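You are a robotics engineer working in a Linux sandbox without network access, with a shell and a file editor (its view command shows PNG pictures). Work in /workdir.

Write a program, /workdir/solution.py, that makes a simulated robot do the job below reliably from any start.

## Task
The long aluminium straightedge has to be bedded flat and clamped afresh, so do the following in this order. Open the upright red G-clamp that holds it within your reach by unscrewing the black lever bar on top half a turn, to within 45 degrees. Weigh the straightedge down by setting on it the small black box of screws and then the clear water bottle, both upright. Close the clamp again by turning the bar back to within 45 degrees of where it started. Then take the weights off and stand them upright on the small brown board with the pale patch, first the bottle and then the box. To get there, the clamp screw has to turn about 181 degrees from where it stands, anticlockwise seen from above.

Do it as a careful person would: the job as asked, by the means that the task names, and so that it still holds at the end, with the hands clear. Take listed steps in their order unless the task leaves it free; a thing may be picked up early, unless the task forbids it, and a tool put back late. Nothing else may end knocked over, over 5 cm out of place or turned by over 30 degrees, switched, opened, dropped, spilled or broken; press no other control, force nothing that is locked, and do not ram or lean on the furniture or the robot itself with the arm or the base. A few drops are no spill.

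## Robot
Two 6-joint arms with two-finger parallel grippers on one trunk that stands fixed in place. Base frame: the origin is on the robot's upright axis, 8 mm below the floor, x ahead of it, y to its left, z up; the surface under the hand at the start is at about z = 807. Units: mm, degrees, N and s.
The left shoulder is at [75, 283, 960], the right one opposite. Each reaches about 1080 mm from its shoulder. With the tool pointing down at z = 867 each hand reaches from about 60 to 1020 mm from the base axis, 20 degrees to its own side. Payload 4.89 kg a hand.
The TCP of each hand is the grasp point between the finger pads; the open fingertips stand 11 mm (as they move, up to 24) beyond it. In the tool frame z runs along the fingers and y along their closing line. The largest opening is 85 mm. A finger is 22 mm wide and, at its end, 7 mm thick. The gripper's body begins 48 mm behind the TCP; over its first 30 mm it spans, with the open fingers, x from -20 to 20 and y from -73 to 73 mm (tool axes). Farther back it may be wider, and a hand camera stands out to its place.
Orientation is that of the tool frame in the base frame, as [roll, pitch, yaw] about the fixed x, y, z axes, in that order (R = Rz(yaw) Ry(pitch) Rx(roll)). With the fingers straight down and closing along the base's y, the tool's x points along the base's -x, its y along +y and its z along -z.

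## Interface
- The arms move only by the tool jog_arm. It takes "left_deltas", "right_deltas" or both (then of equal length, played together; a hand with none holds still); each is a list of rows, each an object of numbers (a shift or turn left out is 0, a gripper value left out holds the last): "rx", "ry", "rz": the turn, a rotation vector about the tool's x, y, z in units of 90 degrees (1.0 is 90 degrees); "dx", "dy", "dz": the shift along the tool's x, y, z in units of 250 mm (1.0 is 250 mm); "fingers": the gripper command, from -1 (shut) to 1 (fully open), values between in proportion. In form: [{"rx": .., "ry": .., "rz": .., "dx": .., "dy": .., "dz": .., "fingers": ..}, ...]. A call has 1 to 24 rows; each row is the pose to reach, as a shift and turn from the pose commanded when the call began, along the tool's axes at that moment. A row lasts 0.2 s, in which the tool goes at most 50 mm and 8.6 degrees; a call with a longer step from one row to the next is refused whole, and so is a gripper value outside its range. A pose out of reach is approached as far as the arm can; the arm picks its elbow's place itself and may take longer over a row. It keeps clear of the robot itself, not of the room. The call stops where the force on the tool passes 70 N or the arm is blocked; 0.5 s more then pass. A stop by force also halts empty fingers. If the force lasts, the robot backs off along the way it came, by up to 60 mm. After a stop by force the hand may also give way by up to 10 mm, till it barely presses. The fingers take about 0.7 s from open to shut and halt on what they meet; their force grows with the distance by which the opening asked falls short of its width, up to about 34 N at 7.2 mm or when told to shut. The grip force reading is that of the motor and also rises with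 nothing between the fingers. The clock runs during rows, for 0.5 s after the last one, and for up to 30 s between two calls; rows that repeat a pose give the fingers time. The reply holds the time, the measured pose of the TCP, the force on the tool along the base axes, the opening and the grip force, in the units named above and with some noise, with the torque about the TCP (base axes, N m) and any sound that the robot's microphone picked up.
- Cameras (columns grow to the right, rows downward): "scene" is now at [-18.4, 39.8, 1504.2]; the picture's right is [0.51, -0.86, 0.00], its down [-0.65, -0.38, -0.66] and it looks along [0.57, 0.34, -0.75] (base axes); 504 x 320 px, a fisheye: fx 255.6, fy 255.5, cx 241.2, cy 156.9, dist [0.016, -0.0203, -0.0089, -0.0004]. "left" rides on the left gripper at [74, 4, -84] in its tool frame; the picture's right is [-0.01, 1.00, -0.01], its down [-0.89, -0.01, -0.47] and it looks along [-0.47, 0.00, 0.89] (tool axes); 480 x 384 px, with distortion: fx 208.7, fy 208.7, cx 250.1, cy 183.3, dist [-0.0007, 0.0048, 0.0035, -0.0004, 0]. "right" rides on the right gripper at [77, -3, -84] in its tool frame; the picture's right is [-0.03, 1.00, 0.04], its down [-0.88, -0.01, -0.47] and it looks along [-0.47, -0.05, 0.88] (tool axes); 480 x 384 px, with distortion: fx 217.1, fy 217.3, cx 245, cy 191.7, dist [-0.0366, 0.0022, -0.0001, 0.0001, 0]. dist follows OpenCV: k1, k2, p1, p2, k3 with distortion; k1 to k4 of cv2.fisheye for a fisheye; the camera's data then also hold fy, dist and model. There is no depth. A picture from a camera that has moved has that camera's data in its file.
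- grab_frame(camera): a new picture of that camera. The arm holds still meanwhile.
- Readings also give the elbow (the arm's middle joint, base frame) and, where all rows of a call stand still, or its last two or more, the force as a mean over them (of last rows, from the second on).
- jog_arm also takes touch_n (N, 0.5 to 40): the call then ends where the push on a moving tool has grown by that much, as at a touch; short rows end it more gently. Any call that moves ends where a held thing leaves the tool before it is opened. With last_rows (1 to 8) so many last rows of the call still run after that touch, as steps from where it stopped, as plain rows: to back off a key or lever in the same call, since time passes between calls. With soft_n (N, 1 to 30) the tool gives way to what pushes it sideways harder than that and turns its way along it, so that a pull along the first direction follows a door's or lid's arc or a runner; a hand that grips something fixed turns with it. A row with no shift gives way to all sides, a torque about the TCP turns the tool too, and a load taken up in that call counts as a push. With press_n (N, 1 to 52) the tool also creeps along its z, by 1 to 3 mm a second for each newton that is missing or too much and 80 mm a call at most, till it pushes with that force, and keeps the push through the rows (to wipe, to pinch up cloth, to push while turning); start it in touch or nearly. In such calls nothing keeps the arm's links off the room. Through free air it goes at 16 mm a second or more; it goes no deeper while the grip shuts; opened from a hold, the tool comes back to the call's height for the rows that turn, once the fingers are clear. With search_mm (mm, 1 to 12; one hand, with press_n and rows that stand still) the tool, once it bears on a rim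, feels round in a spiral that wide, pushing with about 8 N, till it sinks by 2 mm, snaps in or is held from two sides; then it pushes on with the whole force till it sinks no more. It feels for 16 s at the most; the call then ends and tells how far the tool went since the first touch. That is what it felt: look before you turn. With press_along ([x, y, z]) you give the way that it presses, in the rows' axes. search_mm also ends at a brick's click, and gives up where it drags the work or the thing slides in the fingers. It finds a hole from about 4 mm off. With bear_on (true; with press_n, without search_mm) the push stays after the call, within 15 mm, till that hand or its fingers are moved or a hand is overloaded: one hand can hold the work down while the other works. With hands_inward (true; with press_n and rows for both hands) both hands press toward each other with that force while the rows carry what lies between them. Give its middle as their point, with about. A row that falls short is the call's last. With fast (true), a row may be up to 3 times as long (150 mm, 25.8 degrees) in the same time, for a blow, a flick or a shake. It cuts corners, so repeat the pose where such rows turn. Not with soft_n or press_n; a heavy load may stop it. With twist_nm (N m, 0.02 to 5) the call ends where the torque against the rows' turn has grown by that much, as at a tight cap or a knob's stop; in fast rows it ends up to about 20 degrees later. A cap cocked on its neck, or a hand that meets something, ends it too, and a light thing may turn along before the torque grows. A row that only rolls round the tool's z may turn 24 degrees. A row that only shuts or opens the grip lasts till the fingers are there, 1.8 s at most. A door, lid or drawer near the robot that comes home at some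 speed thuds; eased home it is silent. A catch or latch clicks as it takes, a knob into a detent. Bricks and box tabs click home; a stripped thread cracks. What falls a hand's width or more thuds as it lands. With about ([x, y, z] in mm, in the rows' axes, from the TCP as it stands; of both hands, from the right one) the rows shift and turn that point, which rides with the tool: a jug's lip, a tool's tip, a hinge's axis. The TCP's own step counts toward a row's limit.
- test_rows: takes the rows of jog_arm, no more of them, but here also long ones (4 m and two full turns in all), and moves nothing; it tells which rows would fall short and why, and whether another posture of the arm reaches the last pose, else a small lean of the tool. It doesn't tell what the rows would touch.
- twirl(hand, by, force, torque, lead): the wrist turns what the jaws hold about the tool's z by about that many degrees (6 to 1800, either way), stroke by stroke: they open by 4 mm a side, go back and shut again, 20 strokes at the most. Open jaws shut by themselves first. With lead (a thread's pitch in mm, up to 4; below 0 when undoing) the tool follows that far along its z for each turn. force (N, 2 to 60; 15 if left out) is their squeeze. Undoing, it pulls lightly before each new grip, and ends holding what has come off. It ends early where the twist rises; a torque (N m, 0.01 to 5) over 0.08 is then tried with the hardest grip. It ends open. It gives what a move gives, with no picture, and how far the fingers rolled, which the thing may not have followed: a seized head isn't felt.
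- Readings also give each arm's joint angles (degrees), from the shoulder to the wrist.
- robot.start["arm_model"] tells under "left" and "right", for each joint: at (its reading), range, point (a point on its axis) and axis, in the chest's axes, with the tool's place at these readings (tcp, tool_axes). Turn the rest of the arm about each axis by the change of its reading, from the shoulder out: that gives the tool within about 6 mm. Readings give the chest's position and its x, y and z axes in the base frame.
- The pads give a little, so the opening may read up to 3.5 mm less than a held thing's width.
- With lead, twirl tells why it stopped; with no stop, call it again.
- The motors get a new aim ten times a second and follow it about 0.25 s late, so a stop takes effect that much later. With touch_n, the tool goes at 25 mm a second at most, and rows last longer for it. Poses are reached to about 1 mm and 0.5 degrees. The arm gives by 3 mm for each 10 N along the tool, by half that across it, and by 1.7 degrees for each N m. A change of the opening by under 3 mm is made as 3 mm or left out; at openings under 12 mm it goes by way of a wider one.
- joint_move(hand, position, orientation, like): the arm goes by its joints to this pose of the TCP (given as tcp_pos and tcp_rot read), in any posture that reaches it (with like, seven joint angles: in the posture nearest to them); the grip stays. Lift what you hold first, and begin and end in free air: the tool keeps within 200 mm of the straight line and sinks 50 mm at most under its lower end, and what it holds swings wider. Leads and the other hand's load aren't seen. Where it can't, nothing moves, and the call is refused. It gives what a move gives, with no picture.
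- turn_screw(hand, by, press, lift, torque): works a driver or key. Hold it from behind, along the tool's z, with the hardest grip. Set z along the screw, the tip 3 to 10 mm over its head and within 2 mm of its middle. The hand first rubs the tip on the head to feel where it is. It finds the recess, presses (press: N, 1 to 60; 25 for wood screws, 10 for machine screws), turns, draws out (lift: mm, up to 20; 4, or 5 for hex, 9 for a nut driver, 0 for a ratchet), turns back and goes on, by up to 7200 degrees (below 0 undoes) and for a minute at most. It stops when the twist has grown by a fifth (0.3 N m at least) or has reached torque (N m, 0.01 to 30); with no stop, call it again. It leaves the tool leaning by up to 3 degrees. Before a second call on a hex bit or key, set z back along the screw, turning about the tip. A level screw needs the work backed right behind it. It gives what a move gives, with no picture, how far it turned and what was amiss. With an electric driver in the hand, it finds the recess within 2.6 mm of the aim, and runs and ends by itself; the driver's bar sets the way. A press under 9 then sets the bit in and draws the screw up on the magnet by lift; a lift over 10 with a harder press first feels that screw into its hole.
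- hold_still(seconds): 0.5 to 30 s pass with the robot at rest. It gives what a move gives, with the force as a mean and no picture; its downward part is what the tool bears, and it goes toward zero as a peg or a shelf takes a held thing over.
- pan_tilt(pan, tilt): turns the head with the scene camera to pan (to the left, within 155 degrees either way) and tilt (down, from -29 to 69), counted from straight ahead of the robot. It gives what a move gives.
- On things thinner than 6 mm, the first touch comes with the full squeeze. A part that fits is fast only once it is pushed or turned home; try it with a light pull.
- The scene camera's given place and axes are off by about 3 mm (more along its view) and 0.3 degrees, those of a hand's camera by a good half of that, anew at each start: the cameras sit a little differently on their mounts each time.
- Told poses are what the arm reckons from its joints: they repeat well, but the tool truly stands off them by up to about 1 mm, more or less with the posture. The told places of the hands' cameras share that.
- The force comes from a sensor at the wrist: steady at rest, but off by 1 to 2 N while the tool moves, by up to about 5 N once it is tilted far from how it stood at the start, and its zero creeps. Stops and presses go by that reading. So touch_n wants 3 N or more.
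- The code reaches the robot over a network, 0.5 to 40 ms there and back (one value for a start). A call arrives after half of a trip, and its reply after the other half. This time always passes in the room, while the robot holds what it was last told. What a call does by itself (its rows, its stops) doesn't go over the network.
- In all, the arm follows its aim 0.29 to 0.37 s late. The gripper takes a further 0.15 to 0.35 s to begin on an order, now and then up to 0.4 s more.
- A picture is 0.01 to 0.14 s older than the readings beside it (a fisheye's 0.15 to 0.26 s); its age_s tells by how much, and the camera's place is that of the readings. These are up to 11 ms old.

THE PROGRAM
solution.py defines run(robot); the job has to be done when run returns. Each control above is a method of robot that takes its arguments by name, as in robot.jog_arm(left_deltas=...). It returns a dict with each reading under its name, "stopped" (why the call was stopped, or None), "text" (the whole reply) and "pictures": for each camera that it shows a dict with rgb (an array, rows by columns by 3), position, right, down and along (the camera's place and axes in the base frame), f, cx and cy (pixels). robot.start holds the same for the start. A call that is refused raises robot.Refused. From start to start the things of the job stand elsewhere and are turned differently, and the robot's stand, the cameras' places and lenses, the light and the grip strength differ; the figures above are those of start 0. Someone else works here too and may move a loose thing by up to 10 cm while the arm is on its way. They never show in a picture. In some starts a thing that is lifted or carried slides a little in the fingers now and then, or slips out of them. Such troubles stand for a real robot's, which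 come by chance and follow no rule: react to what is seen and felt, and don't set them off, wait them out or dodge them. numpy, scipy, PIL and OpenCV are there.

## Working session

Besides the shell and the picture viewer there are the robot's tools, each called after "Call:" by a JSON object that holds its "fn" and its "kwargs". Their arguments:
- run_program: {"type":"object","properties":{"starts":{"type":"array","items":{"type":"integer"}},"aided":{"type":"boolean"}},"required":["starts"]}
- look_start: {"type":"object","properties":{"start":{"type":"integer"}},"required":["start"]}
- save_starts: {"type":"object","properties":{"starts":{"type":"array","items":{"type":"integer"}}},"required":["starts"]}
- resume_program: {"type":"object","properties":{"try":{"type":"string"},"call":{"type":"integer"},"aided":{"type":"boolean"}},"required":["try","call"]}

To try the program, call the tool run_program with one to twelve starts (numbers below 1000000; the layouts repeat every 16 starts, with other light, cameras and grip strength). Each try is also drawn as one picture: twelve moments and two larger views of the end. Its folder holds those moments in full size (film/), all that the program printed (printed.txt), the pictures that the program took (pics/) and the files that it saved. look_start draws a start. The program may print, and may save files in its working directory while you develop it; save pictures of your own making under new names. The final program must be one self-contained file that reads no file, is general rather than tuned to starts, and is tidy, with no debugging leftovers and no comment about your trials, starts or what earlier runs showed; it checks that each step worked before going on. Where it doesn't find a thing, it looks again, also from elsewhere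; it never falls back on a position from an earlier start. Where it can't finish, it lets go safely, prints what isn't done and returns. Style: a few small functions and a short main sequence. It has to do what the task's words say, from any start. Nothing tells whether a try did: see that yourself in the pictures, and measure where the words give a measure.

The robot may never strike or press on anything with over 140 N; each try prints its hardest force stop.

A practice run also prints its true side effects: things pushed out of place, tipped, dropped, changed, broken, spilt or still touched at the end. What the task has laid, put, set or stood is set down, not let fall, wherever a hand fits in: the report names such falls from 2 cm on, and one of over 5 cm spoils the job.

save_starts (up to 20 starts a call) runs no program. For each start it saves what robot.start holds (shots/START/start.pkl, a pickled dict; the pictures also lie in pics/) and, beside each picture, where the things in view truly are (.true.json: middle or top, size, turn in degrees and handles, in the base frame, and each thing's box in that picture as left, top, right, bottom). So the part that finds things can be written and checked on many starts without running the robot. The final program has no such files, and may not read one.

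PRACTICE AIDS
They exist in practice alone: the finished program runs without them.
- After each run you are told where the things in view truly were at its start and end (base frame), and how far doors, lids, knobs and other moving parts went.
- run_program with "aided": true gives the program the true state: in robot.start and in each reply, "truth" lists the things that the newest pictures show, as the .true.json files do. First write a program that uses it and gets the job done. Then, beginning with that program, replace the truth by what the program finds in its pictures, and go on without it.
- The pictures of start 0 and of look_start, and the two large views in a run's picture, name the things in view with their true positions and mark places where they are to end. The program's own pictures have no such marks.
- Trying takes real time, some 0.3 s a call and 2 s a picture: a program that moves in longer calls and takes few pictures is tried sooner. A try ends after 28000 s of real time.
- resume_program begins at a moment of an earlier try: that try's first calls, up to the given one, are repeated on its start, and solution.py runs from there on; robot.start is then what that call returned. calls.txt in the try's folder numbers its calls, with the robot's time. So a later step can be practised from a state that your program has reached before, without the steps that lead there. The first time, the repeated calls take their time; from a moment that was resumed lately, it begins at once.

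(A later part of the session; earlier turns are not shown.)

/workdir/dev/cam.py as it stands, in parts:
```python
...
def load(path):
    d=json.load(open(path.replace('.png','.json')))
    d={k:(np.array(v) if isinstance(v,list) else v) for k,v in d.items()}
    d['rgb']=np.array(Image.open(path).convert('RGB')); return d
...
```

View /workdir/dev/m.png

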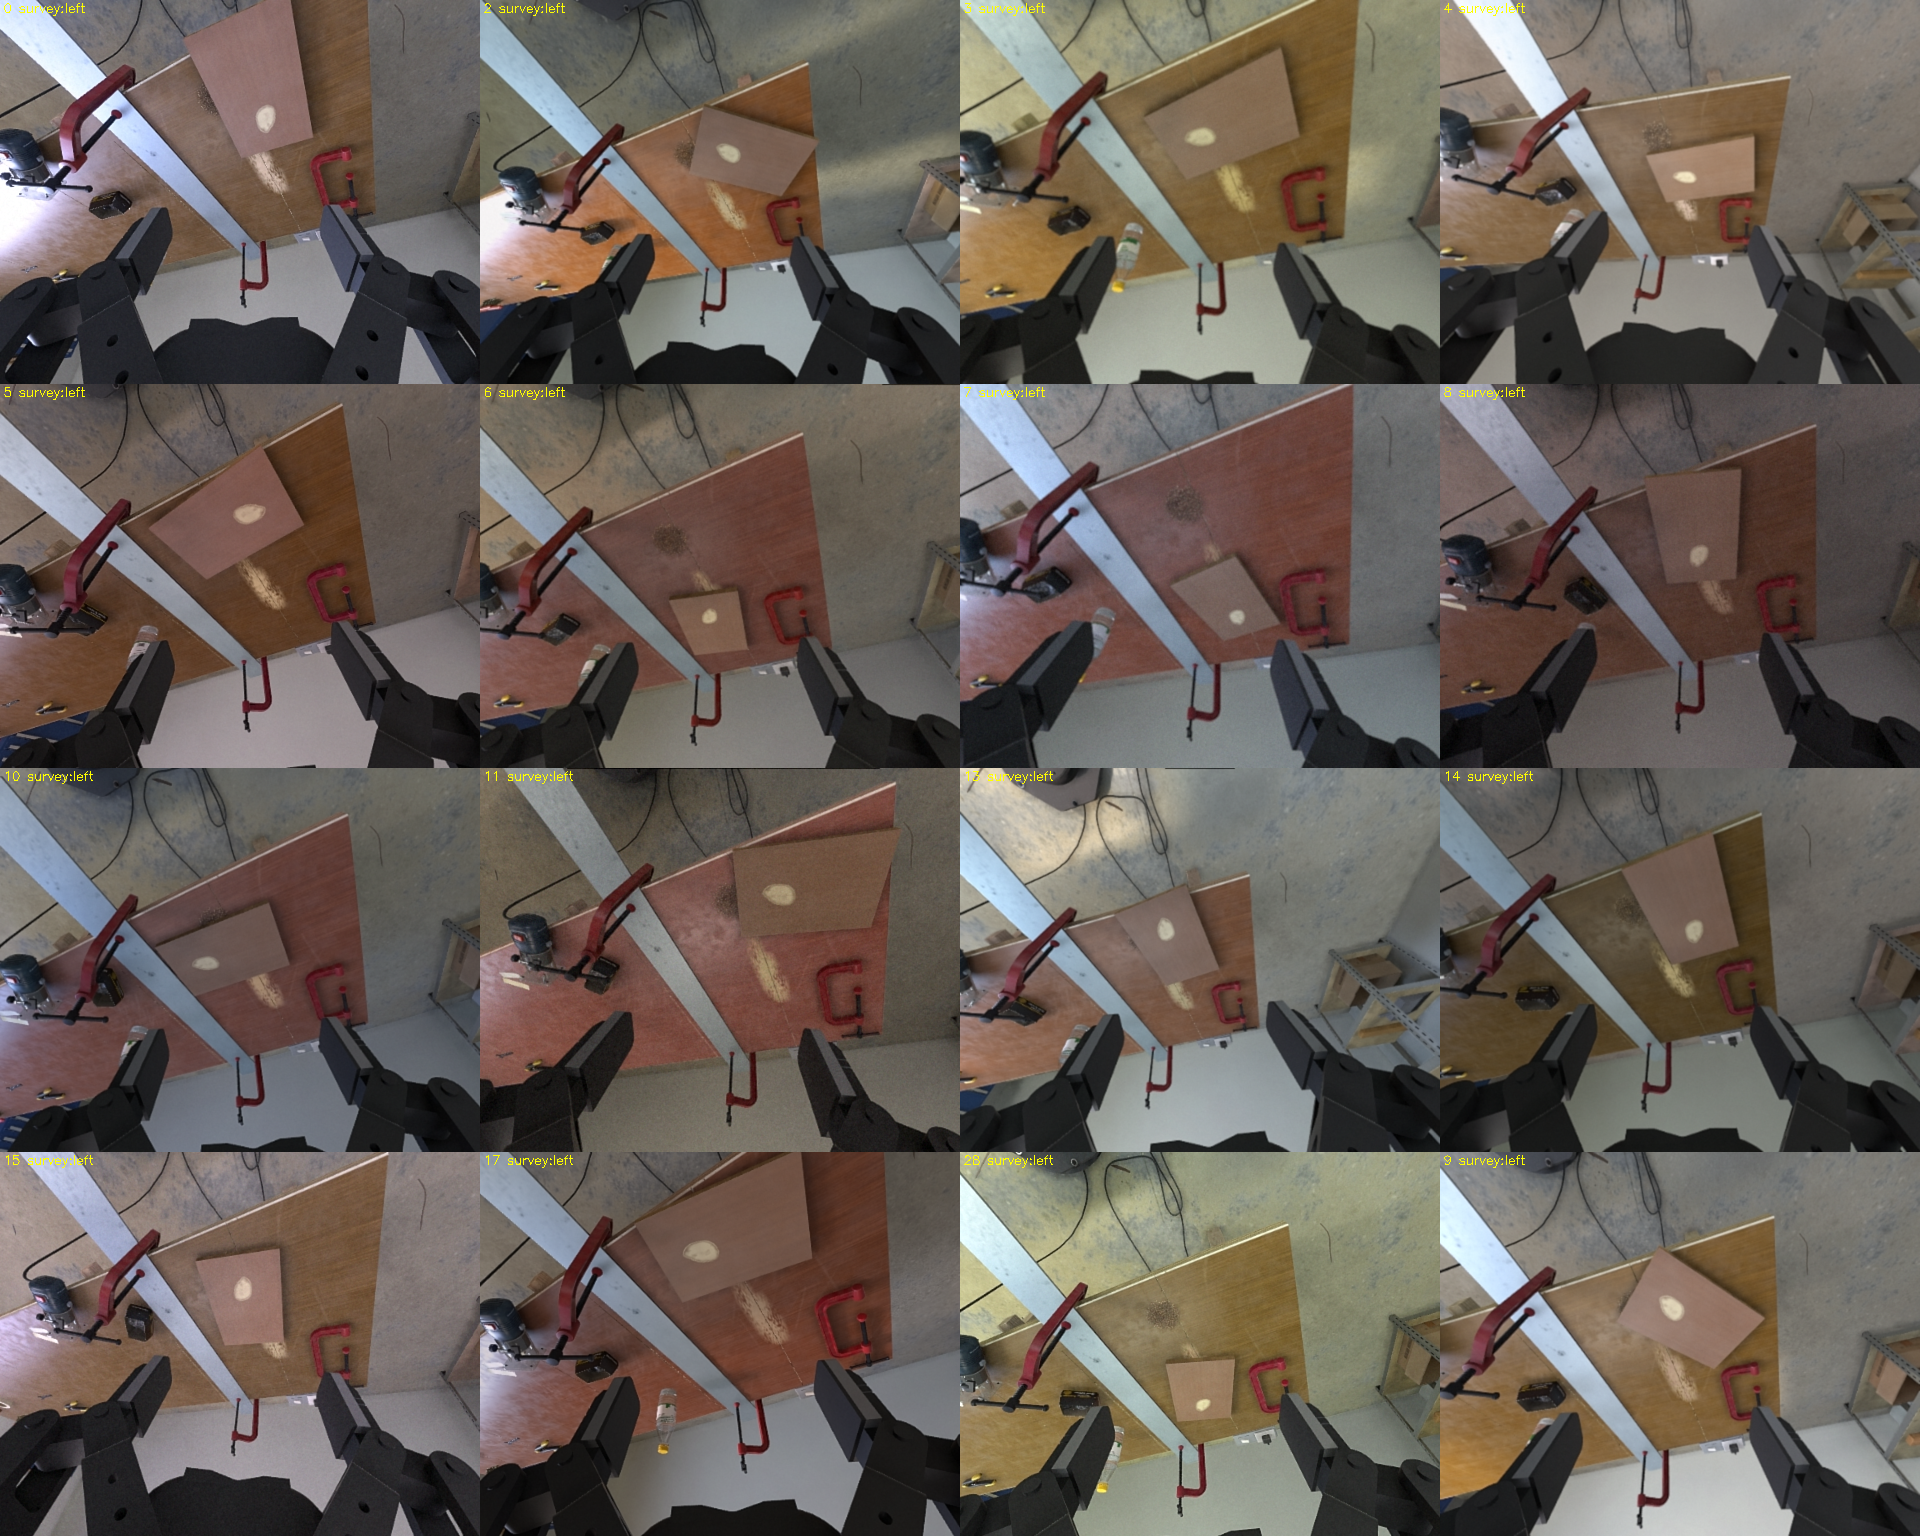

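```bash
cd /workdir && cat solution.py
```

```text
import itertools, pickle
from dataclasses import dataclass, replace

import cv2
import numpy as np
from scipy.spatial.transform import Rotation

UP = np.array([0.0, 0.0, 1.0])
OPEN = 85.0


class Failed(Exception):
    pass


def heading(yaw):
    a = np.radians(yaw)
    return np.stack([np.cos(a), np.sin(a), np.zeros_like(a)], -1)


def bearing(v):
    return np.degrees(np.arctan2(v[..., 1], v[..., 0]))


def wrap(angle, period=360.0):
    return (angle + period / 2) % period - period / 2


def norm(v):
    return np.linalg.norm(v, axis=-1)


def tool_axes(pose):
    ahead, tilt = heading(pose[..., 3]), np.radians(pose[..., 4:5])
    z = ahead * np.sin(tilt) - UP * np.cos(tilt)
    y = heading(pose[..., 3] + 90)
    return np.stack([np.cross(y, z), y, z], -1)


def shifted(pose, by):
    pose = np.array(pose, float)
    pose[..., :3] += by
    return pose


def backed(pose, by):
    return shifted(pose, -by * tool_axes(pose)[..., 2])


def along(*poses, steps=6):
    return np.concatenate([np.linspace(a, b, steps) for a, b in zip(poses, poses[1:])])


LOG = []
TRUE = {}
def note(r, tag):
    for t in (r['truth']['things'] if isinstance(r['truth'], dict) else r['truth']):
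        if t['name'].startswith('clamp') and t['centre'][0] > 900: continue
        TRUE[t['name']] = t
    if tag: print(tag, ' | '.join('%s %s %s' % ([int(v) for v in TRUE[n]['centre']], int(TRUE[n]['yaw']), TRUE[n]['tilt']) for n in ('box of wood screws', 'water bottle', 'laminated test board') if n in TRUE))
def look(robot, camera):
    r = robot.grab_frame(camera=camera)
    note(r, '')
    LOG.append((STAGE[0], camera, r['pictures'][camera], dict(TRUE)))
STAGE = ['survey']


class Hand:
    def __init__(self, robot, side):
        self.robot, self.side, self.reply = robot, side, robot.start
        self.inward = -1 if side == "left" else 1
        self.base = np.add(robot.start["chest position"], robot.start["arm_model"][side]["point"][0])

    def read(self, name):
        return np.array(self.reply[f"{self.side}_{name}"], float)

    @property
    def axes(self):
        return Rotation.from_euler("xyz", self.read("tcp_rot"), degrees=True).as_matrix()

    @property
    def pose(self):
        at, axes = self.read("tcp_pos"), self.axes
        outward = bearing(at - self.base)
        yaw = outward + wrap(bearing(axes[:, 1]) - 90 - outward)
        return np.r_[at, yaw, np.degrees(np.arctan2(axes[:, 2] @ heading(yaw), -axes[2, 2]))]

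    def jog(self, rows, **options):
        self.reply = self.robot.jog_arm(**{f"{self.side}_deltas": rows}, **options)
        note(self.reply, '%5.1f %s %s w%.1f g%.0f F%s %s' % (self.reply['clock'], self.side[0], self.pose.round(0), self.read('width'), self.read('grip_force'), self.read('ft_force'), (self.reply['stopped'] or '')[:150]))
        extra = [(k, v) for k, v in self.reply.items() if not k.startswith(('left', 'right', 'chest', 'head', 'stopped')) and k not in ('text', 'truth', 'pictures', 'clock')]
        if extra: print('EXTRA', extra)
        return not self.reply["stopped"]

    def move(self, goal, step=30.0, turn=5.0, **options):
        while True:
            start, axes = self.pose, self.axes
            way = np.asarray(goal, float) - start
            count = max(3.0, norm(way[:3]) / step, norm(way[3:]) / turn)
            legs = int(np.ceil(count / 23))
            t = np.r_[np.linspace(0, 1, int(np.ceil(count / legs)) + 1)[1:], 1]
            poses = start + np.outer(t * t * (3 - 2 * t), way / legs)
            shifts = (poses[:, :3] - start[:3]) @ axes / 250
            turns = Rotation.from_matrix(axes.T @ tool_axes(poses)).as_rotvec(degrees=True) / 90
            rows = [dict(zip(("dx", "dy", "dz", "rx", "ry", "rz"), row))
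                    for row in np.hstack([shifts, turns]).tolist()]
            if not self.jog(rows, **options):
                return False
            if legs == 1:
                return True

    def fingers(self, opening):
        self.jog([{"fingers": 2 * opening / OPEN - 1}])
        return float(self.read("width"))

    def room(self, poses, obstacles, floor):
        at, axes = poses[..., :3], tool_axes(poses)
        x, y, z = axes[..., 0], axes[..., 1], axes[..., 2]
        wrist = at - 242 * z
        out = (wrist - self.base)[..., :2]
        swing = bearing(out) - self.inward * np.degrees(np.arcsin(134 / np.maximum(norm(out), 135)))
        side = heading(swing + 90)
        link = np.cross(z, side)
        link /= norm(link)[..., None]
        side = side * self.inward
        knuckle = wrist - 100 * link
        span = knuckle - 134 * side - self.base
        length = norm(span)[..., None]
        lead = np.minimum((length ** 2 + 425 ** 2 - 392 ** 2) / (2 * length), 425)
        elbow = self.base + (lead * span + np.sqrt(425 ** 2 - lead ** 2) * np.cross(span, side) * self.inward) / length
        cuff = self.base + span
        balls = [(elbow + 138 * side, 70), (cuff - 25 * side, 48), (cuff + 65 * side, 42), (knuckle - 25 * link, 48),
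                 (knuckle + 45 * link, 42), (wrist - 25 * z, 48), (at + 78 * x - 98 * z, 32)]
        balls += [(cuff + (elbow - cuff) * t, 45) for t in (0.15, 0.3, 0.5, 0.75)]
        balls += [(at - back * z, 44) for back in (110, 155, 200)]
        balls += [(at + s * 55 * y - 60 * z, 24) for s in (-1, 1)]
        centres, radii = np.stack([c for c, _ in balls], -2), np.array([r for _, r in balls])
        gaps = norm(centres[..., None, :] - obstacles[:, :3]) - radii[:, None] - obstacles[:, 3]
        return np.min([gaps.min((-1, -2)), (centres[..., 2] - radii).min(-1) - floor + 10,
                       2 * (816 - length[..., 0]), length[..., 0] - 240,
                       2 * (165 - abs(poses[..., 3] - swing))], 0)

    def travel(self, goal, obstacles, floor):
        start, goal = self.pose, np.asarray(goal, float)

        def above(pose, pull):
            inward = -heading(bearing(pose[:3] - self.base))
            return shifted(pose, pull * inward + UP * max(0, floor + 350 - pose[2]))
        routes = [[goal]]
        for pull in (0, 70, 140):
            routes += [[above(goal, pull), goal], [above(start, pull), goal],
                       [above(start, pull), above(goal, pull), goal]]
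        enough = min(50, *self.room(np.array([start, goal]), obstacles, floor)) - 5
        route = max(routes, key=lambda r: min(enough, self.room(along(start, *r, steps=20), obstacles, floor).min()))
        print('route', len(route), self.room(along(start, *route, steps=20), obstacles, floor).min())
        for pose in route:
            if not self.move(pose):
                raise Failed(f"the {self.side} arm was stopped on its way")


@dataclass
class Thing:
    name: str
    at: np.ndarray
    yaw: float = 0.0

    def balls(self):
        if self.name == 'box':
            return [(*(self.at + heading(self.yaw) * a + UP * 20), 46) for a in (-25, 25)]
        if self.name == 'bottle':
            return [(*(self.at + UP * h), r) for h, r in ((30, 36), (75, 36), (120, 36), (165, 28), (205, 22))]
        if self.name == 'router':
            return [(*(self.at + heading(self.yaw) * a + UP * 35), 52) for a in (-40, 20, 90)]
        if self.name == 'clamp':
            b = [(*(self.at - UP * h), 20) for h in range(0, 241, 30)]
            b += [(*(self.at + heading(self.yaw) * a), 20) for a in (-50, -25, 25, 50)]
            b += [(*(self.at + heading(self.frame) * 90 - UP * h), 28) for h in range(70, 241, 40)]
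            return b + [(*(self.at + heading(self.frame) * 45 - UP * 60), 28)]


def true(name):
    if name == 'clamp':
        c = TRUE['clamp screw']; p = np.array(c['pivot']); hub = p + (np.array(c['centre']) - p) * 1.5
        t = Thing('clamp', hub, bearing(np.array(c['handles'][0]) - hub)); t.frame = TRUE['near g-clamp']['yaw'] + 180
        t.now = c['now']
        return t
    t = TRUE[dict(box='box of wood screws', bottle='water bottle', board='laminated test board', rule='aluminium straightedge', router='trim router')[name]]
    if name in ('board', 'rule'):
        return Thing(name, np.r_[t['centre'][:2], t['foot_top_z'][1]], t['yaw'] + (90 if name == 'rule' else 0))
    if name != 'router' and t['tilt'] > 20: raise Failed(name + ' fell over')
    return Thing(name, np.r_[t['centre'][:2], t['foot_top_z'][0]], t['yaw'] - (90 if name == 'router' else 0))


PARK = dict(left=np.array([470., 400, 1230, -20, 18]), right=np.array([470., -400, 1230, 35, 28]))


class Job:
    def __init__(self, robot):
        self.robot = robot
        self.left, self.right = Hand(robot, 'left'), Hand(robot, 'right')
        self.things = {}

    def obstacles(self, without=None):
        return np.array([b for n, t in self.things.items() if n != without for b in t.balls()])

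    def go(self, hand, pose):
        hand.travel(pose, self.obstacles(), self.floor)

    def park(self, hand):
        self.go(hand, PARK[hand.side])

    def survey(self, tag):
        STAGE[0] = tag
        for c in ('scene', 'left', 'right'): look(self.robot, c)
        self.rule, self.board = true('rule'), true('board')
        self.floor = self.rule.at[2] - 6
        for n in ('clamp', 'box', 'bottle', 'router'): self.things[n] = true(n)

    def turn_screw(self, sense, target):
        hand = self.left
        STAGE[0] = 'clamp%d' % sense
        clamp = self.things['clamp']
        for yaw in (25, -55):
            self.go(hand, np.r_[clamp.at + UP * 85, yaw, 0]); look(self.robot, 'left')
        clamp = self.things['clamp'] = true('clamp')
        mid = bearing(clamp.at - hand.base) + 14 - sense * 100
        yaw = mid + wrap(clamp.yaw - mid, 180)
        hand.fingers(50)
        hand.move(np.r_[clamp.at + UP * 45, yaw, 0]); STAGE[0] = 'clampnear%d' % sense; look(self.robot, 'left')
        hand.move(np.r_[clamp.at + UP * 4, yaw, 0], step=4, touch_n=6)
        hand.fingers(0); STAGE[0] = 'clampheld%d' % sense; look(self.robot, 'left')
        for i in range(16):
            left = target - true('clamp').now
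            if abs(left) < 2: break
            by = np.clip(left, -20, 20)
            F = hand.read('ft_force') * [1, 1, 0]
            d = F * 0.2 * max(0, 1 - 2 / (norm(F) + 1e-6)) @ hand.axes / 250
            hand.jog([dict(dx=d[0] * t, dy=d[1] * t, rz=-by / 90 * t) for t in (.25, .5, .75, 1.)])
            if i in (4, 7): look(self.robot, 'left')
        look(self.robot, 'left')
        hand.fingers(50); hand.move(shifted(hand.pose, UP * 85)); hand.fingers(85)
        self.park(hand)

    def grips(self, hand, thing):
        out = bearing(thing.at - hand.base)
        if thing.name == 'box':
            yaw = out + wrap(thing.yaw - out, 180)
            return [(np.r_[thing.at + UP * 27, yaw + flip, tilt], 0.3 * abs(tilt) + 0.05 * abs(yaw + flip - out))
                    for flip in (-180, 0, 180) for tilt in (-20, -10, 0, 10, 20, 30)]
        return [(np.r_[thing.at + UP * 122 - 3 * heading(out + turn), out + turn, tilt], 0.3 * abs(tilt - 55) + 0.05 * abs(turn))
                for turn in range(-60, 61, 10) for tilt in (55, 62)]

    def plan(self, hand, thing, spots, height):
        obstacles = self.obstacles(thing.name)
        best = None
        for grip, cost in self.grips(hand, thing):
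            lifted = shifted(grip, UP * (height - thing.at[2]))
            first = min(40, hand.room(along(backed(grip, 90), grip, lifted, steps=3), obstacles, self.floor).min())
            if best and first - cost < best[0]: continue
            sets, costs = [], []
            for spot, extra in spots:
                out = bearing(spot.at - hand.base)
                if thing.name == 'box':
                    yaws = out + wrap(spot.yaw - out, 180) + np.array([-180, 0, 180])
                else:
                    yaws = out + np.arange(-80, 81, 10)
                for yaw in yaws:
                    off = Rotation.from_euler('z', yaw - grip[3], degrees=True).apply(grip[:3] - thing.at)
                    sets.append(np.r_[spot.at + off, yaw, grip[4]]); costs.append(cost + extra + 0.02 * abs(yaw - grip[3]))
            sets = np.array(sets); over = sets.copy(); over[:, 2] = lifted[2]
            path = np.concatenate([np.linspace(lifted, over, 7), [sets, backed(sets, 45), backed(sets, 90)]])
            room = np.minimum(hand.room(path, obstacles, self.floor).min(0), first)
            line = np.linspace(lifted, over, 15)[..., None, :2]
            low = obstacles[obstacles[:, 2] - obstacles[:, 3] < height + (60 if thing.name == 'box' else 230)]
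            room = np.minimum(room, (norm(line - low[:, :2]) - low[:, 3]).min((0, 2)) - (60 if thing.name == 'box' else 32))
            k = np.argmax(room - costs)
            if not best or room[k] - costs[k] > best[0]:
                best = room[k] - costs[k], grip, lifted, over[k], sets[k], room[k]
        print('PLAN', thing.name, hand.side, best[0], best[1].round(), best[4].round(), 'room', best[5])
        return best[1:5]

    def transfer(self, hand, name, spots):
        for attempt in range(5):
            thing = self.things[name]
            height = max(thing.at[2], spots[0][0].at[2]) + 26
            grip, lifted, over, down = self.plan(hand, thing, spots, height)
            moved = False
            for back in ((150, 70) if name == 'box' else (260, 160, 85)):
                STAGE[0] = '%s_%s_%d' % (name, hand.side, back)
                pose = backed(grip, back)
                cands = np.array([shifted(backed(grip, b), UP * up - pull * heading(bearing(grip[:3] - hand.base))) for b, up in ((back, 0), (back*.7, back * .3), (back*.5, back*.5)) for pull in (0, 20, 40)])
                pose = cands[np.argmax(np.minimum(hand.room(cands, self.obstacles(), self.floor), 20))]
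                self.go(hand, pose); look(self.robot, hand.side)
                self.things[name] = true(name)
                if norm(self.things[name].at - thing.at) > 4:
                    print('MOVED', name, back, thing.at, self.things[name].at); moved = True; break
            if moved: continue
            hand.move(backed(grip, 70))
            hand.move(grip, step=5, touch_n=5)
            hand.fingers(0)
            STAGE[0] = '%s_%s_held' % (name, hand.side)
            look(self.robot, hand.side)
            ok = hand.move(lifted, step=5)
            look(self.robot, hand.side)
            for pose in np.linspace(lifted, over, 5)[1:]:
                ok = ok and hand.move(pose, step=10, turn=4, touch_n=4)
            if ok:
                look(self.robot, hand.side)
                if hand is self.left:
                    STAGE[0] = name + '_over'; look(self.robot, 'scene'); look(self.robot, 'right')
                hand.move(shifted(down, -8 * UP), step=1.2, touch_n=4)
            else:
                print('LOST', name)
            hand.fingers(85)
            hand.move(backed(hand.pose, 90), step=12)
            STAGE[0] = '%s_%s_set' % (name, hand.side)
            look(self.robot, hand.side)
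            if not ok:
                self.park(hand); self.survey('lost')
            self.things[name] = true(name)
            if ok: return
        raise Failed(name)

    def on_rule(self, name, best, spread):
        d = heading(self.rule.yaw); foot = self.rule.at + d * ((self.things['clamp'].at - self.rule.at) @ d)
        return [(Thing(name, foot + d * (best + s), self.rule.yaw), 0.1 * abs(s)) for s in spread]

    def on_board(self, name):
        b = self.board; d = heading(b.yaw)
        if name == 'bottle':
            away = heading(bearing(b.at - self.things['box'].at)) + 0.7 * heading(bearing(b.at - self.left.base))
            d = d * np.sign(d @ away)
            return [(Thing(name, b.at + d * s), 0.3 * abs(s - 80)) for s in (40, 60, 80)]
        d = d * np.sign(d @ (b.at - self.things['bottle'].at))
        return [(Thing(name, b.at + d * s, b.yaw + t), 0.2 * abs(s - 55) + 2 * abs(np.sin(np.radians(2 * t)))) for s in (45, 60, 72) for t in range(0, 180, 15)]


def run(robot):
    import sys; out = sys.stdout; sys.stdout = open('log.txt', 'w')
    np.set_printoptions(suppress=True, precision=1)
    note(robot.start, 'start')
    job = Job(robot)
    try:
        for h in (job.left, job.right): h.move(PARK[h.side])
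        robot.pan_tilt(pan=0, tilt=42); robot.hold_still(seconds=0.5)
        job.survey('survey')
        job.turn_screw(1, 3655.5 + 181)
        job.transfer(job.right, 'box', job.on_rule('box', 180, range(-40, 61, 20)))
        job.transfer(job.right, 'bottle', job.on_rule('bottle', 350, range(-40, 81, 20)))
        job.park(job.right)
        job.things['clamp']=true('clamp')
        job.turn_screw(-1, 3655.5 - 2)
        job.survey('survey3')
        job.transfer(job.left, 'bottle', job.on_board('bottle'))
        job.park(job.left)
        job.survey('survey4')
        job.transfer(job.left, 'box', job.on_board('box'))
        job.park(job.left)
        job.survey('survey5')
    except Failed as e:
        print('FAILED', e)
    finally:
        pickle.dump(LOG, open('log.pkl', 'wb'))
        sys.stdout.close(); sys.stdout = out
```

```bash
cd /workdir && ls . dev runs && cat dev/cam.py dev/lg.py dev/tr.py dev/mont.py
```

```text
.:
dev
pics
runs
shots
solution.py
start0

dev:
aided1.py
base.py
cam.py
lg.py
m.png
mont.py
ov.py
ov_left0.png
ov_left1.png
ov_right0.png
ov_right1.png
ov_scene0.png
ov_scene1.png
slides.py
t1.py
t2.py
tr.py

runs:
002_start0
004_start0
005_start0
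005_start1
005_start2
006_start1
006_start12
007_start0
007_start2
007_start3
007_start4
007_start5
007_start6
007_start7
007_start8
008_start10
008_start11
008_start13
008_start14
008_start15
008_start17
008_start28
008_start9
import json,numpy as np,cv2
from PIL import Image
def load(path):
    d=json.load(open(path.replace('.png','.json')))
    d={k:(np.array(v) if isinstance(v,list) else v) for k,v in d.items()}
    d['rgb']=np.array(Image.open(path).convert('RGB')); return d
def proj(p,X):
    X=np.asarray(X,float); R=np.array([p['right'],p['down'],p['along']]); c=(X-p['position'])@R.T
    x,y=c[...,0]/c[...,2],c[...,1]/c[...,2]; r2=x*x+y*y; k=p['dist']
    if p['model']=='fisheye':
        r=np.sqrt(r2)+1e-9; t=np.arctan(r); s=t*(1+k[0]*t**2+k[1]*t**4+k[2]*t**6+k[3]*t**8)/r; u,v=x*s,y*s
    else:
        s=1+k[0]*r2+k[1]*r2**2+k[4]*r2**3
        u=x*s+2*k[2]*x*y+k[3]*(r2+2*x*x); v=y*s+k[2]*(r2+2*y*y)+2*k[3]*x*y
    return np.stack([p['f']*u+p['cx'],p['fy']*v+p['cy']],-1)
def plane(p,o,a,b,ra,rb,res):
    A,B=np.meshgrid(np.arange(*ra,res),np.arange(*rb,res))
    X=np.array(o)+A[...,None]*np.array(a)+B[...,None]*np.array(b)
    uv=proj(p,X).astype(np.float32)
    return cv2.remap(p['rgb'],uv[...,0],uv[...,1],cv2.INTER_CUBIC)
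def grid(im,ra,rb,res,step=10):
    im=im.copy(); o=im.copy()
    for a in range(int(ra[0]),int(ra[1]),step):
        x=int((a-ra[0])/res); cv2.line(o,(x,0),(x,im.shape[0]),(0,255,255) if a else (255,0,0),1); cv2.putText(im,str(a),(x-8,10),0,.35,(255,255,0))
    for b in range(int(rb[0]),int(rb[1]),step):
        y=int((b-rb[0])/res); cv2.line(o,(0,y),(im.shape[1],y),(0,255,255) if b else (255,0,0),1); cv2.putText(im,str(b),(0,y),0,.35,(255,255,0))
    return cv2.addWeighted(im,.8,o,.2,0)
import sys,pickle,numpy as np,cv2,glob,re
def sheet(items,cols,sc,out='dev/m.png'):
    ims=[]
    for tag,rgb in items:
        im=cv2.resize(np.ascontiguousarray(rgb[...,::-1]),None,fx=sc,fy=sc,interpolation=cv2.INTER_CUBIC if sc>1 else cv2.INTER_AREA)
        cv2.putText(im,tag,(3,12),0,0.42,(0,255,255),1); ims.append(im)
    H=max(i.shape[0] for i in ims);W=max(i.shape[1] for i in ims)
    M=np.zeros(((len(ims)+cols-1)//cols*H,cols*W,3),np.uint8)
    for k,i in enumerate(ims): M[k//cols*H:k//cols*H+i.shape[0],k%cols*W:k%cols*W+i.shape[1]]=i
    cv2.imwrite(out,M)
if __name__=='__main__':
    items=[]
    for d in sys.argv[4:]:
        for st,cam,p,T in pickle.load(open(d+'/log.pkl','rb')):
            if re.fullmatch(sys.argv[1],st+':'+cam): items.append((d.split('start')[-1]+' '+st+':'+cam,p['rgb']))
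    sheet(items,int(sys.argv[2]),float(sys.argv[3]))
import pickle,json,numpy as np
def true_start(i):
    T={}
    for cam in ['scene','left','right']:
        for t in json.load(open(f'shots/{i}/pics/000_{cam}.true.json'))['things']:
            if t['name'].startswith('clamp') and t['centre'][0]>900: continue
            T[t['name']]=t
    return T
if __name__=='__main__':
  for i in [0,16,1,17,33,49,2,18,12,28,44,60,8,24,10,26,15,31]:
    T=true_start(i); s=pickle.load(open(f'shots/{i}/start.pkl','rb'))
    print(i,s['left_tcp_pos'],[(T[n]['centre'],T[n].get('size',''),T[n].get('yaw',T[n].get('now'))) for n in ['clamp screw','box of wood screws','water bottle','laminated test board'] if n in T])
import sys,numpy as np,cv2
out=sys.argv[1]; cols=int(sys.argv[2]); sc=float(sys.argv[3]); fs=sys.argv[4:]
ims=[]
for f in fs:
    im=cv2.imread(f); im=cv2.resize(im,None,fx=sc,fy=sc,interpolation=cv2.INTER_CUBIC if sc>1 else cv2.INTER_AREA)
    cv2.putText(im,f.replace('runs/','').replace('pics/','').replace('.png','')[-32:],(3,14),0,0.45,(0,255,255),1); ims.append(im)
H=max(i.shape[0] for i in ims);W=max(i.shape[1] for i in ims)
rows=(len(ims)+cols-1)//cols
M=np.zeros((rows*H,cols*W,3),np.uint8)
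for k,i in enumerate(ims): M[k//cols*H:k//cols*H+i.shape[0],k%cols*W:k%cols*W+i.shape[1]]=i
cv2.imwrite(out,M)
```

```bash
cd /workdir && python dev/lg.py 'survey:.*' 3 1.3 runs/007_start0 runs/007_start5 runs/008_start11
```

```text
(no output)
```

View /workdir/dev/m.png

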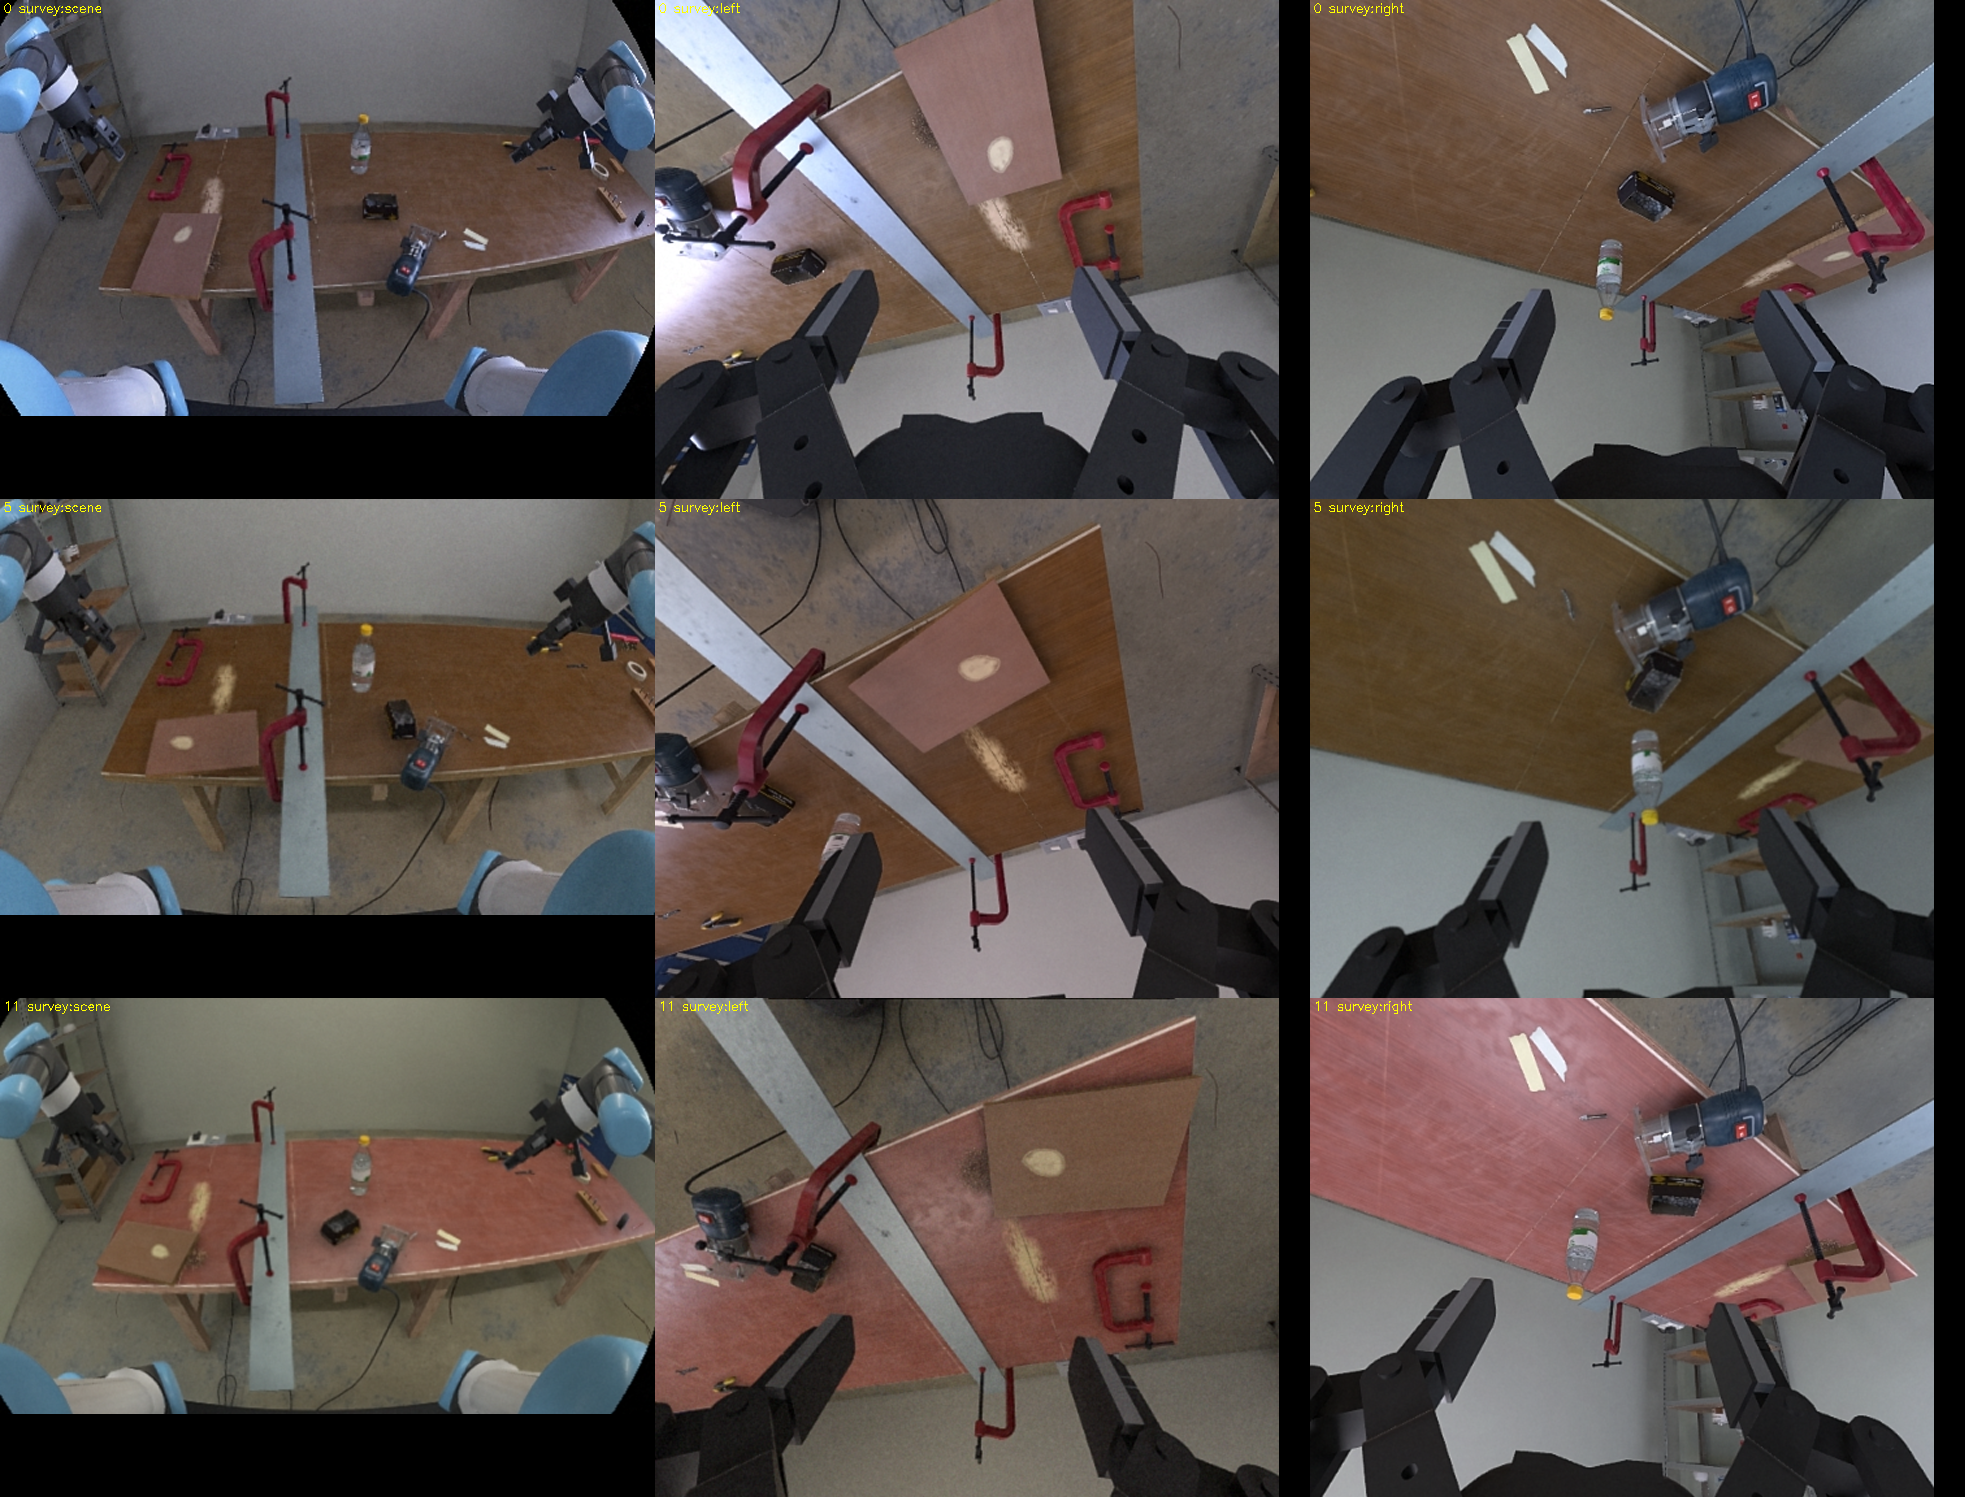

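```bash
cd /workdir && python dev/lg.py 'clamp.*:left' 4 1.0 runs/007_start0; python - <<'E'
import pickle
L=pickle.load(open('/workdir/runs/007_start0/log.pkl','rb'))
print([(s,c) for s,c,p,T in L])
for k,v in L[2][3].items(): print(k,{a:b for a,b in v.items() if a not in('name','box')})
E
```

```text
[('survey', 'scene'), ('survey', 'left'), ('survey', 'right'), ('clamp1', 'left'), ('clamp1', 'left'), ('clampnear1', 'left'), ('clampheld1', 'left'), ('clampheld1', 'left'), ('clampheld1', 'left'), ('clampheld1', 'left'), ('box_right_150', 'right'), ('box_right_70', 'right'), ('box_right_held', 'right'), ('box_right_held', 'right'), ('box_right_held', 'right'), ('box_right_set', 'right'), ('bottle_right_260', 'right'), ('bottle_right_160', 'right'), ('bottle_right_85', 'right'), ('bottle_right_held', 'right'), ('bottle_right_held', 'right'), ('bottle_right_held', 'right'), ('bottle_right_set', 'right'), ('clamp-1', 'left'), ('clamp-1', 'left'), ('clampnear-1', 'left'), ('clampheld-1', 'left'), ('clampheld-1', 'left'), ('clampheld-1', 'left'), ('clampheld-1', 'left'), ('survey3', 'scene'), ('survey3', 'left'), ('survey3', 'right'), ('bottle_left_260', 'left'), ('bottle_left_160', 'left'), ('bottle_left_85', 'left'), ('bottle_left_held', 'left'), ('bottle_left_held', 'left'), ('bottle_left_held', 'left'), ('bottle_over', 'scene'), ('bottle_over', 'right'), ('bottle_left_set', 'left'), ('survey4', 'scene'), ('survey4', 'left'), ('survey4', 'right'), ('box_left_150', 'left'), ('box_left_70', 'left'), ('box_left_held', 'left'), ('box_left_held', 'left'), ('box_left_held', 'left'), ('box_over', 'scene'), ('box_over', 'right'), ('box_left_set', 'left'), ('survey5', 'scene'), ('survey5', 'left'), ('survey5', 'right')]
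clamp screw {'centre': [498.0, 59.0, 973.0], 'handles': [[517.0, 94.0, 1053.0]], 'moves': 'turns', 'axis': [0.0, 0.0, 1.0], 'pivot': [498.0, 59.0, 813.0], 'now': 3655.5, 'shut_open': [0.0, 16650.0]}
box of wood screws {'centre': [745.0, -203.0, 833.0], 'size': [112.0, 72.0, 52.0], 'yaw': -93.0, 'tilt': 0, 'foot_top_z': [807.0, 859.0]}
aluminium straightedge {'centre': [770.0, 77.0, 810.0], 'size': [100.0, 1200.0, 6.0], 'yaw': -86.0, 'tilt': 0, 'foot_top_z': [807.0, 813.0]}
water bottle {'centre': [973.0, -160.0, 914.0], 'size': [64.0, 64.0, 213.0], 'yaw': -41.0, 'tilt': 0, 'foot_top_z': [807.0, 1020.0]}
laminated test board {'centre': [573.0, 391.0, 816.0], 'size': [300.0, 200.0, 18.0], 'yaw': 179.0, 'tilt': 0, 'foot_top_z': [807.0, 825.0]}
router switch {'centre': [468.0, -218.0, 877.0], 'handles': [[468.0, -219.0, 881.0]], 'moves': 'turns', 'axis': [-0.85, 0.52, -0.06], 'pivot': [469.0, -218.0, 875.0], 'now': -12.0, 'shut_open': [-12.0, 12.0]}
base clamp knob {'centre': [544.0, -233.0, 891.0], 'handles': [[547.0, -228.0, 891.0]], 'moves': 'turns', 'axis': [0.52, 0.85, 0.0], 'pivot': [537.0, -245.0, 891.0], 'now': -0.0, 'shut_open': [0.0, 180.0]}
depth wheel {'centre': [513.0, -273.0, 887.0], 'handles': [[512.0, -274.0, 887.0]], 'moves': 'turns', 'axis': [0.52, 0.85, 0.0], 'pivot': [516.0, -269.0, 887.0], 'now': -0.0, 'shut_open': [-160.0, 91.0]}
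trim router {'centre': [497.0, -244.0, 844.0], 'size': [85.0, 71.0, 140.0], 'yaw': 59.0, 'tilt': 93, 'foot_top_z': [804.0, 884.0]}
spindle lock {'centre': [519.0, -205.0, 839.0], 'handles': [[520.0, -203.0, 839.0]], 'moves': 'slides', 'axis': [-0.85, 0.52, -0.06], 'now': 0.0, 'shut_open': [0.0, 12.0]}
router base {'centre': [552.0, -269.0, 847.0], 'handles': [[551.0, -268.0, 881.0]], 'moves': 'slides', 'axis': [-0.85, 0.52, -0.06], 'now': -0.0, 'shut_open': [-14.0, 8.0]}
collet nut {'centre': [575.0, -283.0, 848.0], 'handles': [[575.0, -283.0, 848.0]], 'moves': 'turns', 'axis': [0.85, -0.52, 0.06], 'pivot': [574.0, -282.0, 848.0], 'now': 240.0, 'shut_open': [0.0, 240.0]}
near g-clamp {'centre': [467.0, 93.0, 873.0], 'size': [118.0, 28.0, 274.0], 'yaw': -48.0, 'tilt': 0, 'foot_top_z': [736.0, 1010.0]}
clamp pad {'centre': [498.0, 59.0, 819.0], 'moves': 'slides', 'axis': [0.0, 0.0, 1.0], 'now': 40.6, 'shut_open': [0.0, 185.0]}
short masking tape strip {'centre': [598.0, -480.0, 808.0], 'corners': [[620.0, -443.0, 811.0], [603.0, -450.0, 809.0], [577.0, -508.0, 809.0], [598.0, -514.0, 809.0]], 'top_z': 811.0, 'own_corners': [[577.0, -508.0, 809.0], [596.0, -456.0, 808.0], [620.0, -443.0, 811.0], [598.0, -514.0, 809.0]], 'lies_open': 1.0}
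router spindle {'centre': [569.0, -279.0, 848.0], 'moves': 'turns', 'axis': [-0.85, 0.52, -0.06], 'pivot': [562.0, -275.0, 847.0], 'now': 0.0, 'shut_open': [0.0, 360.0]}
```

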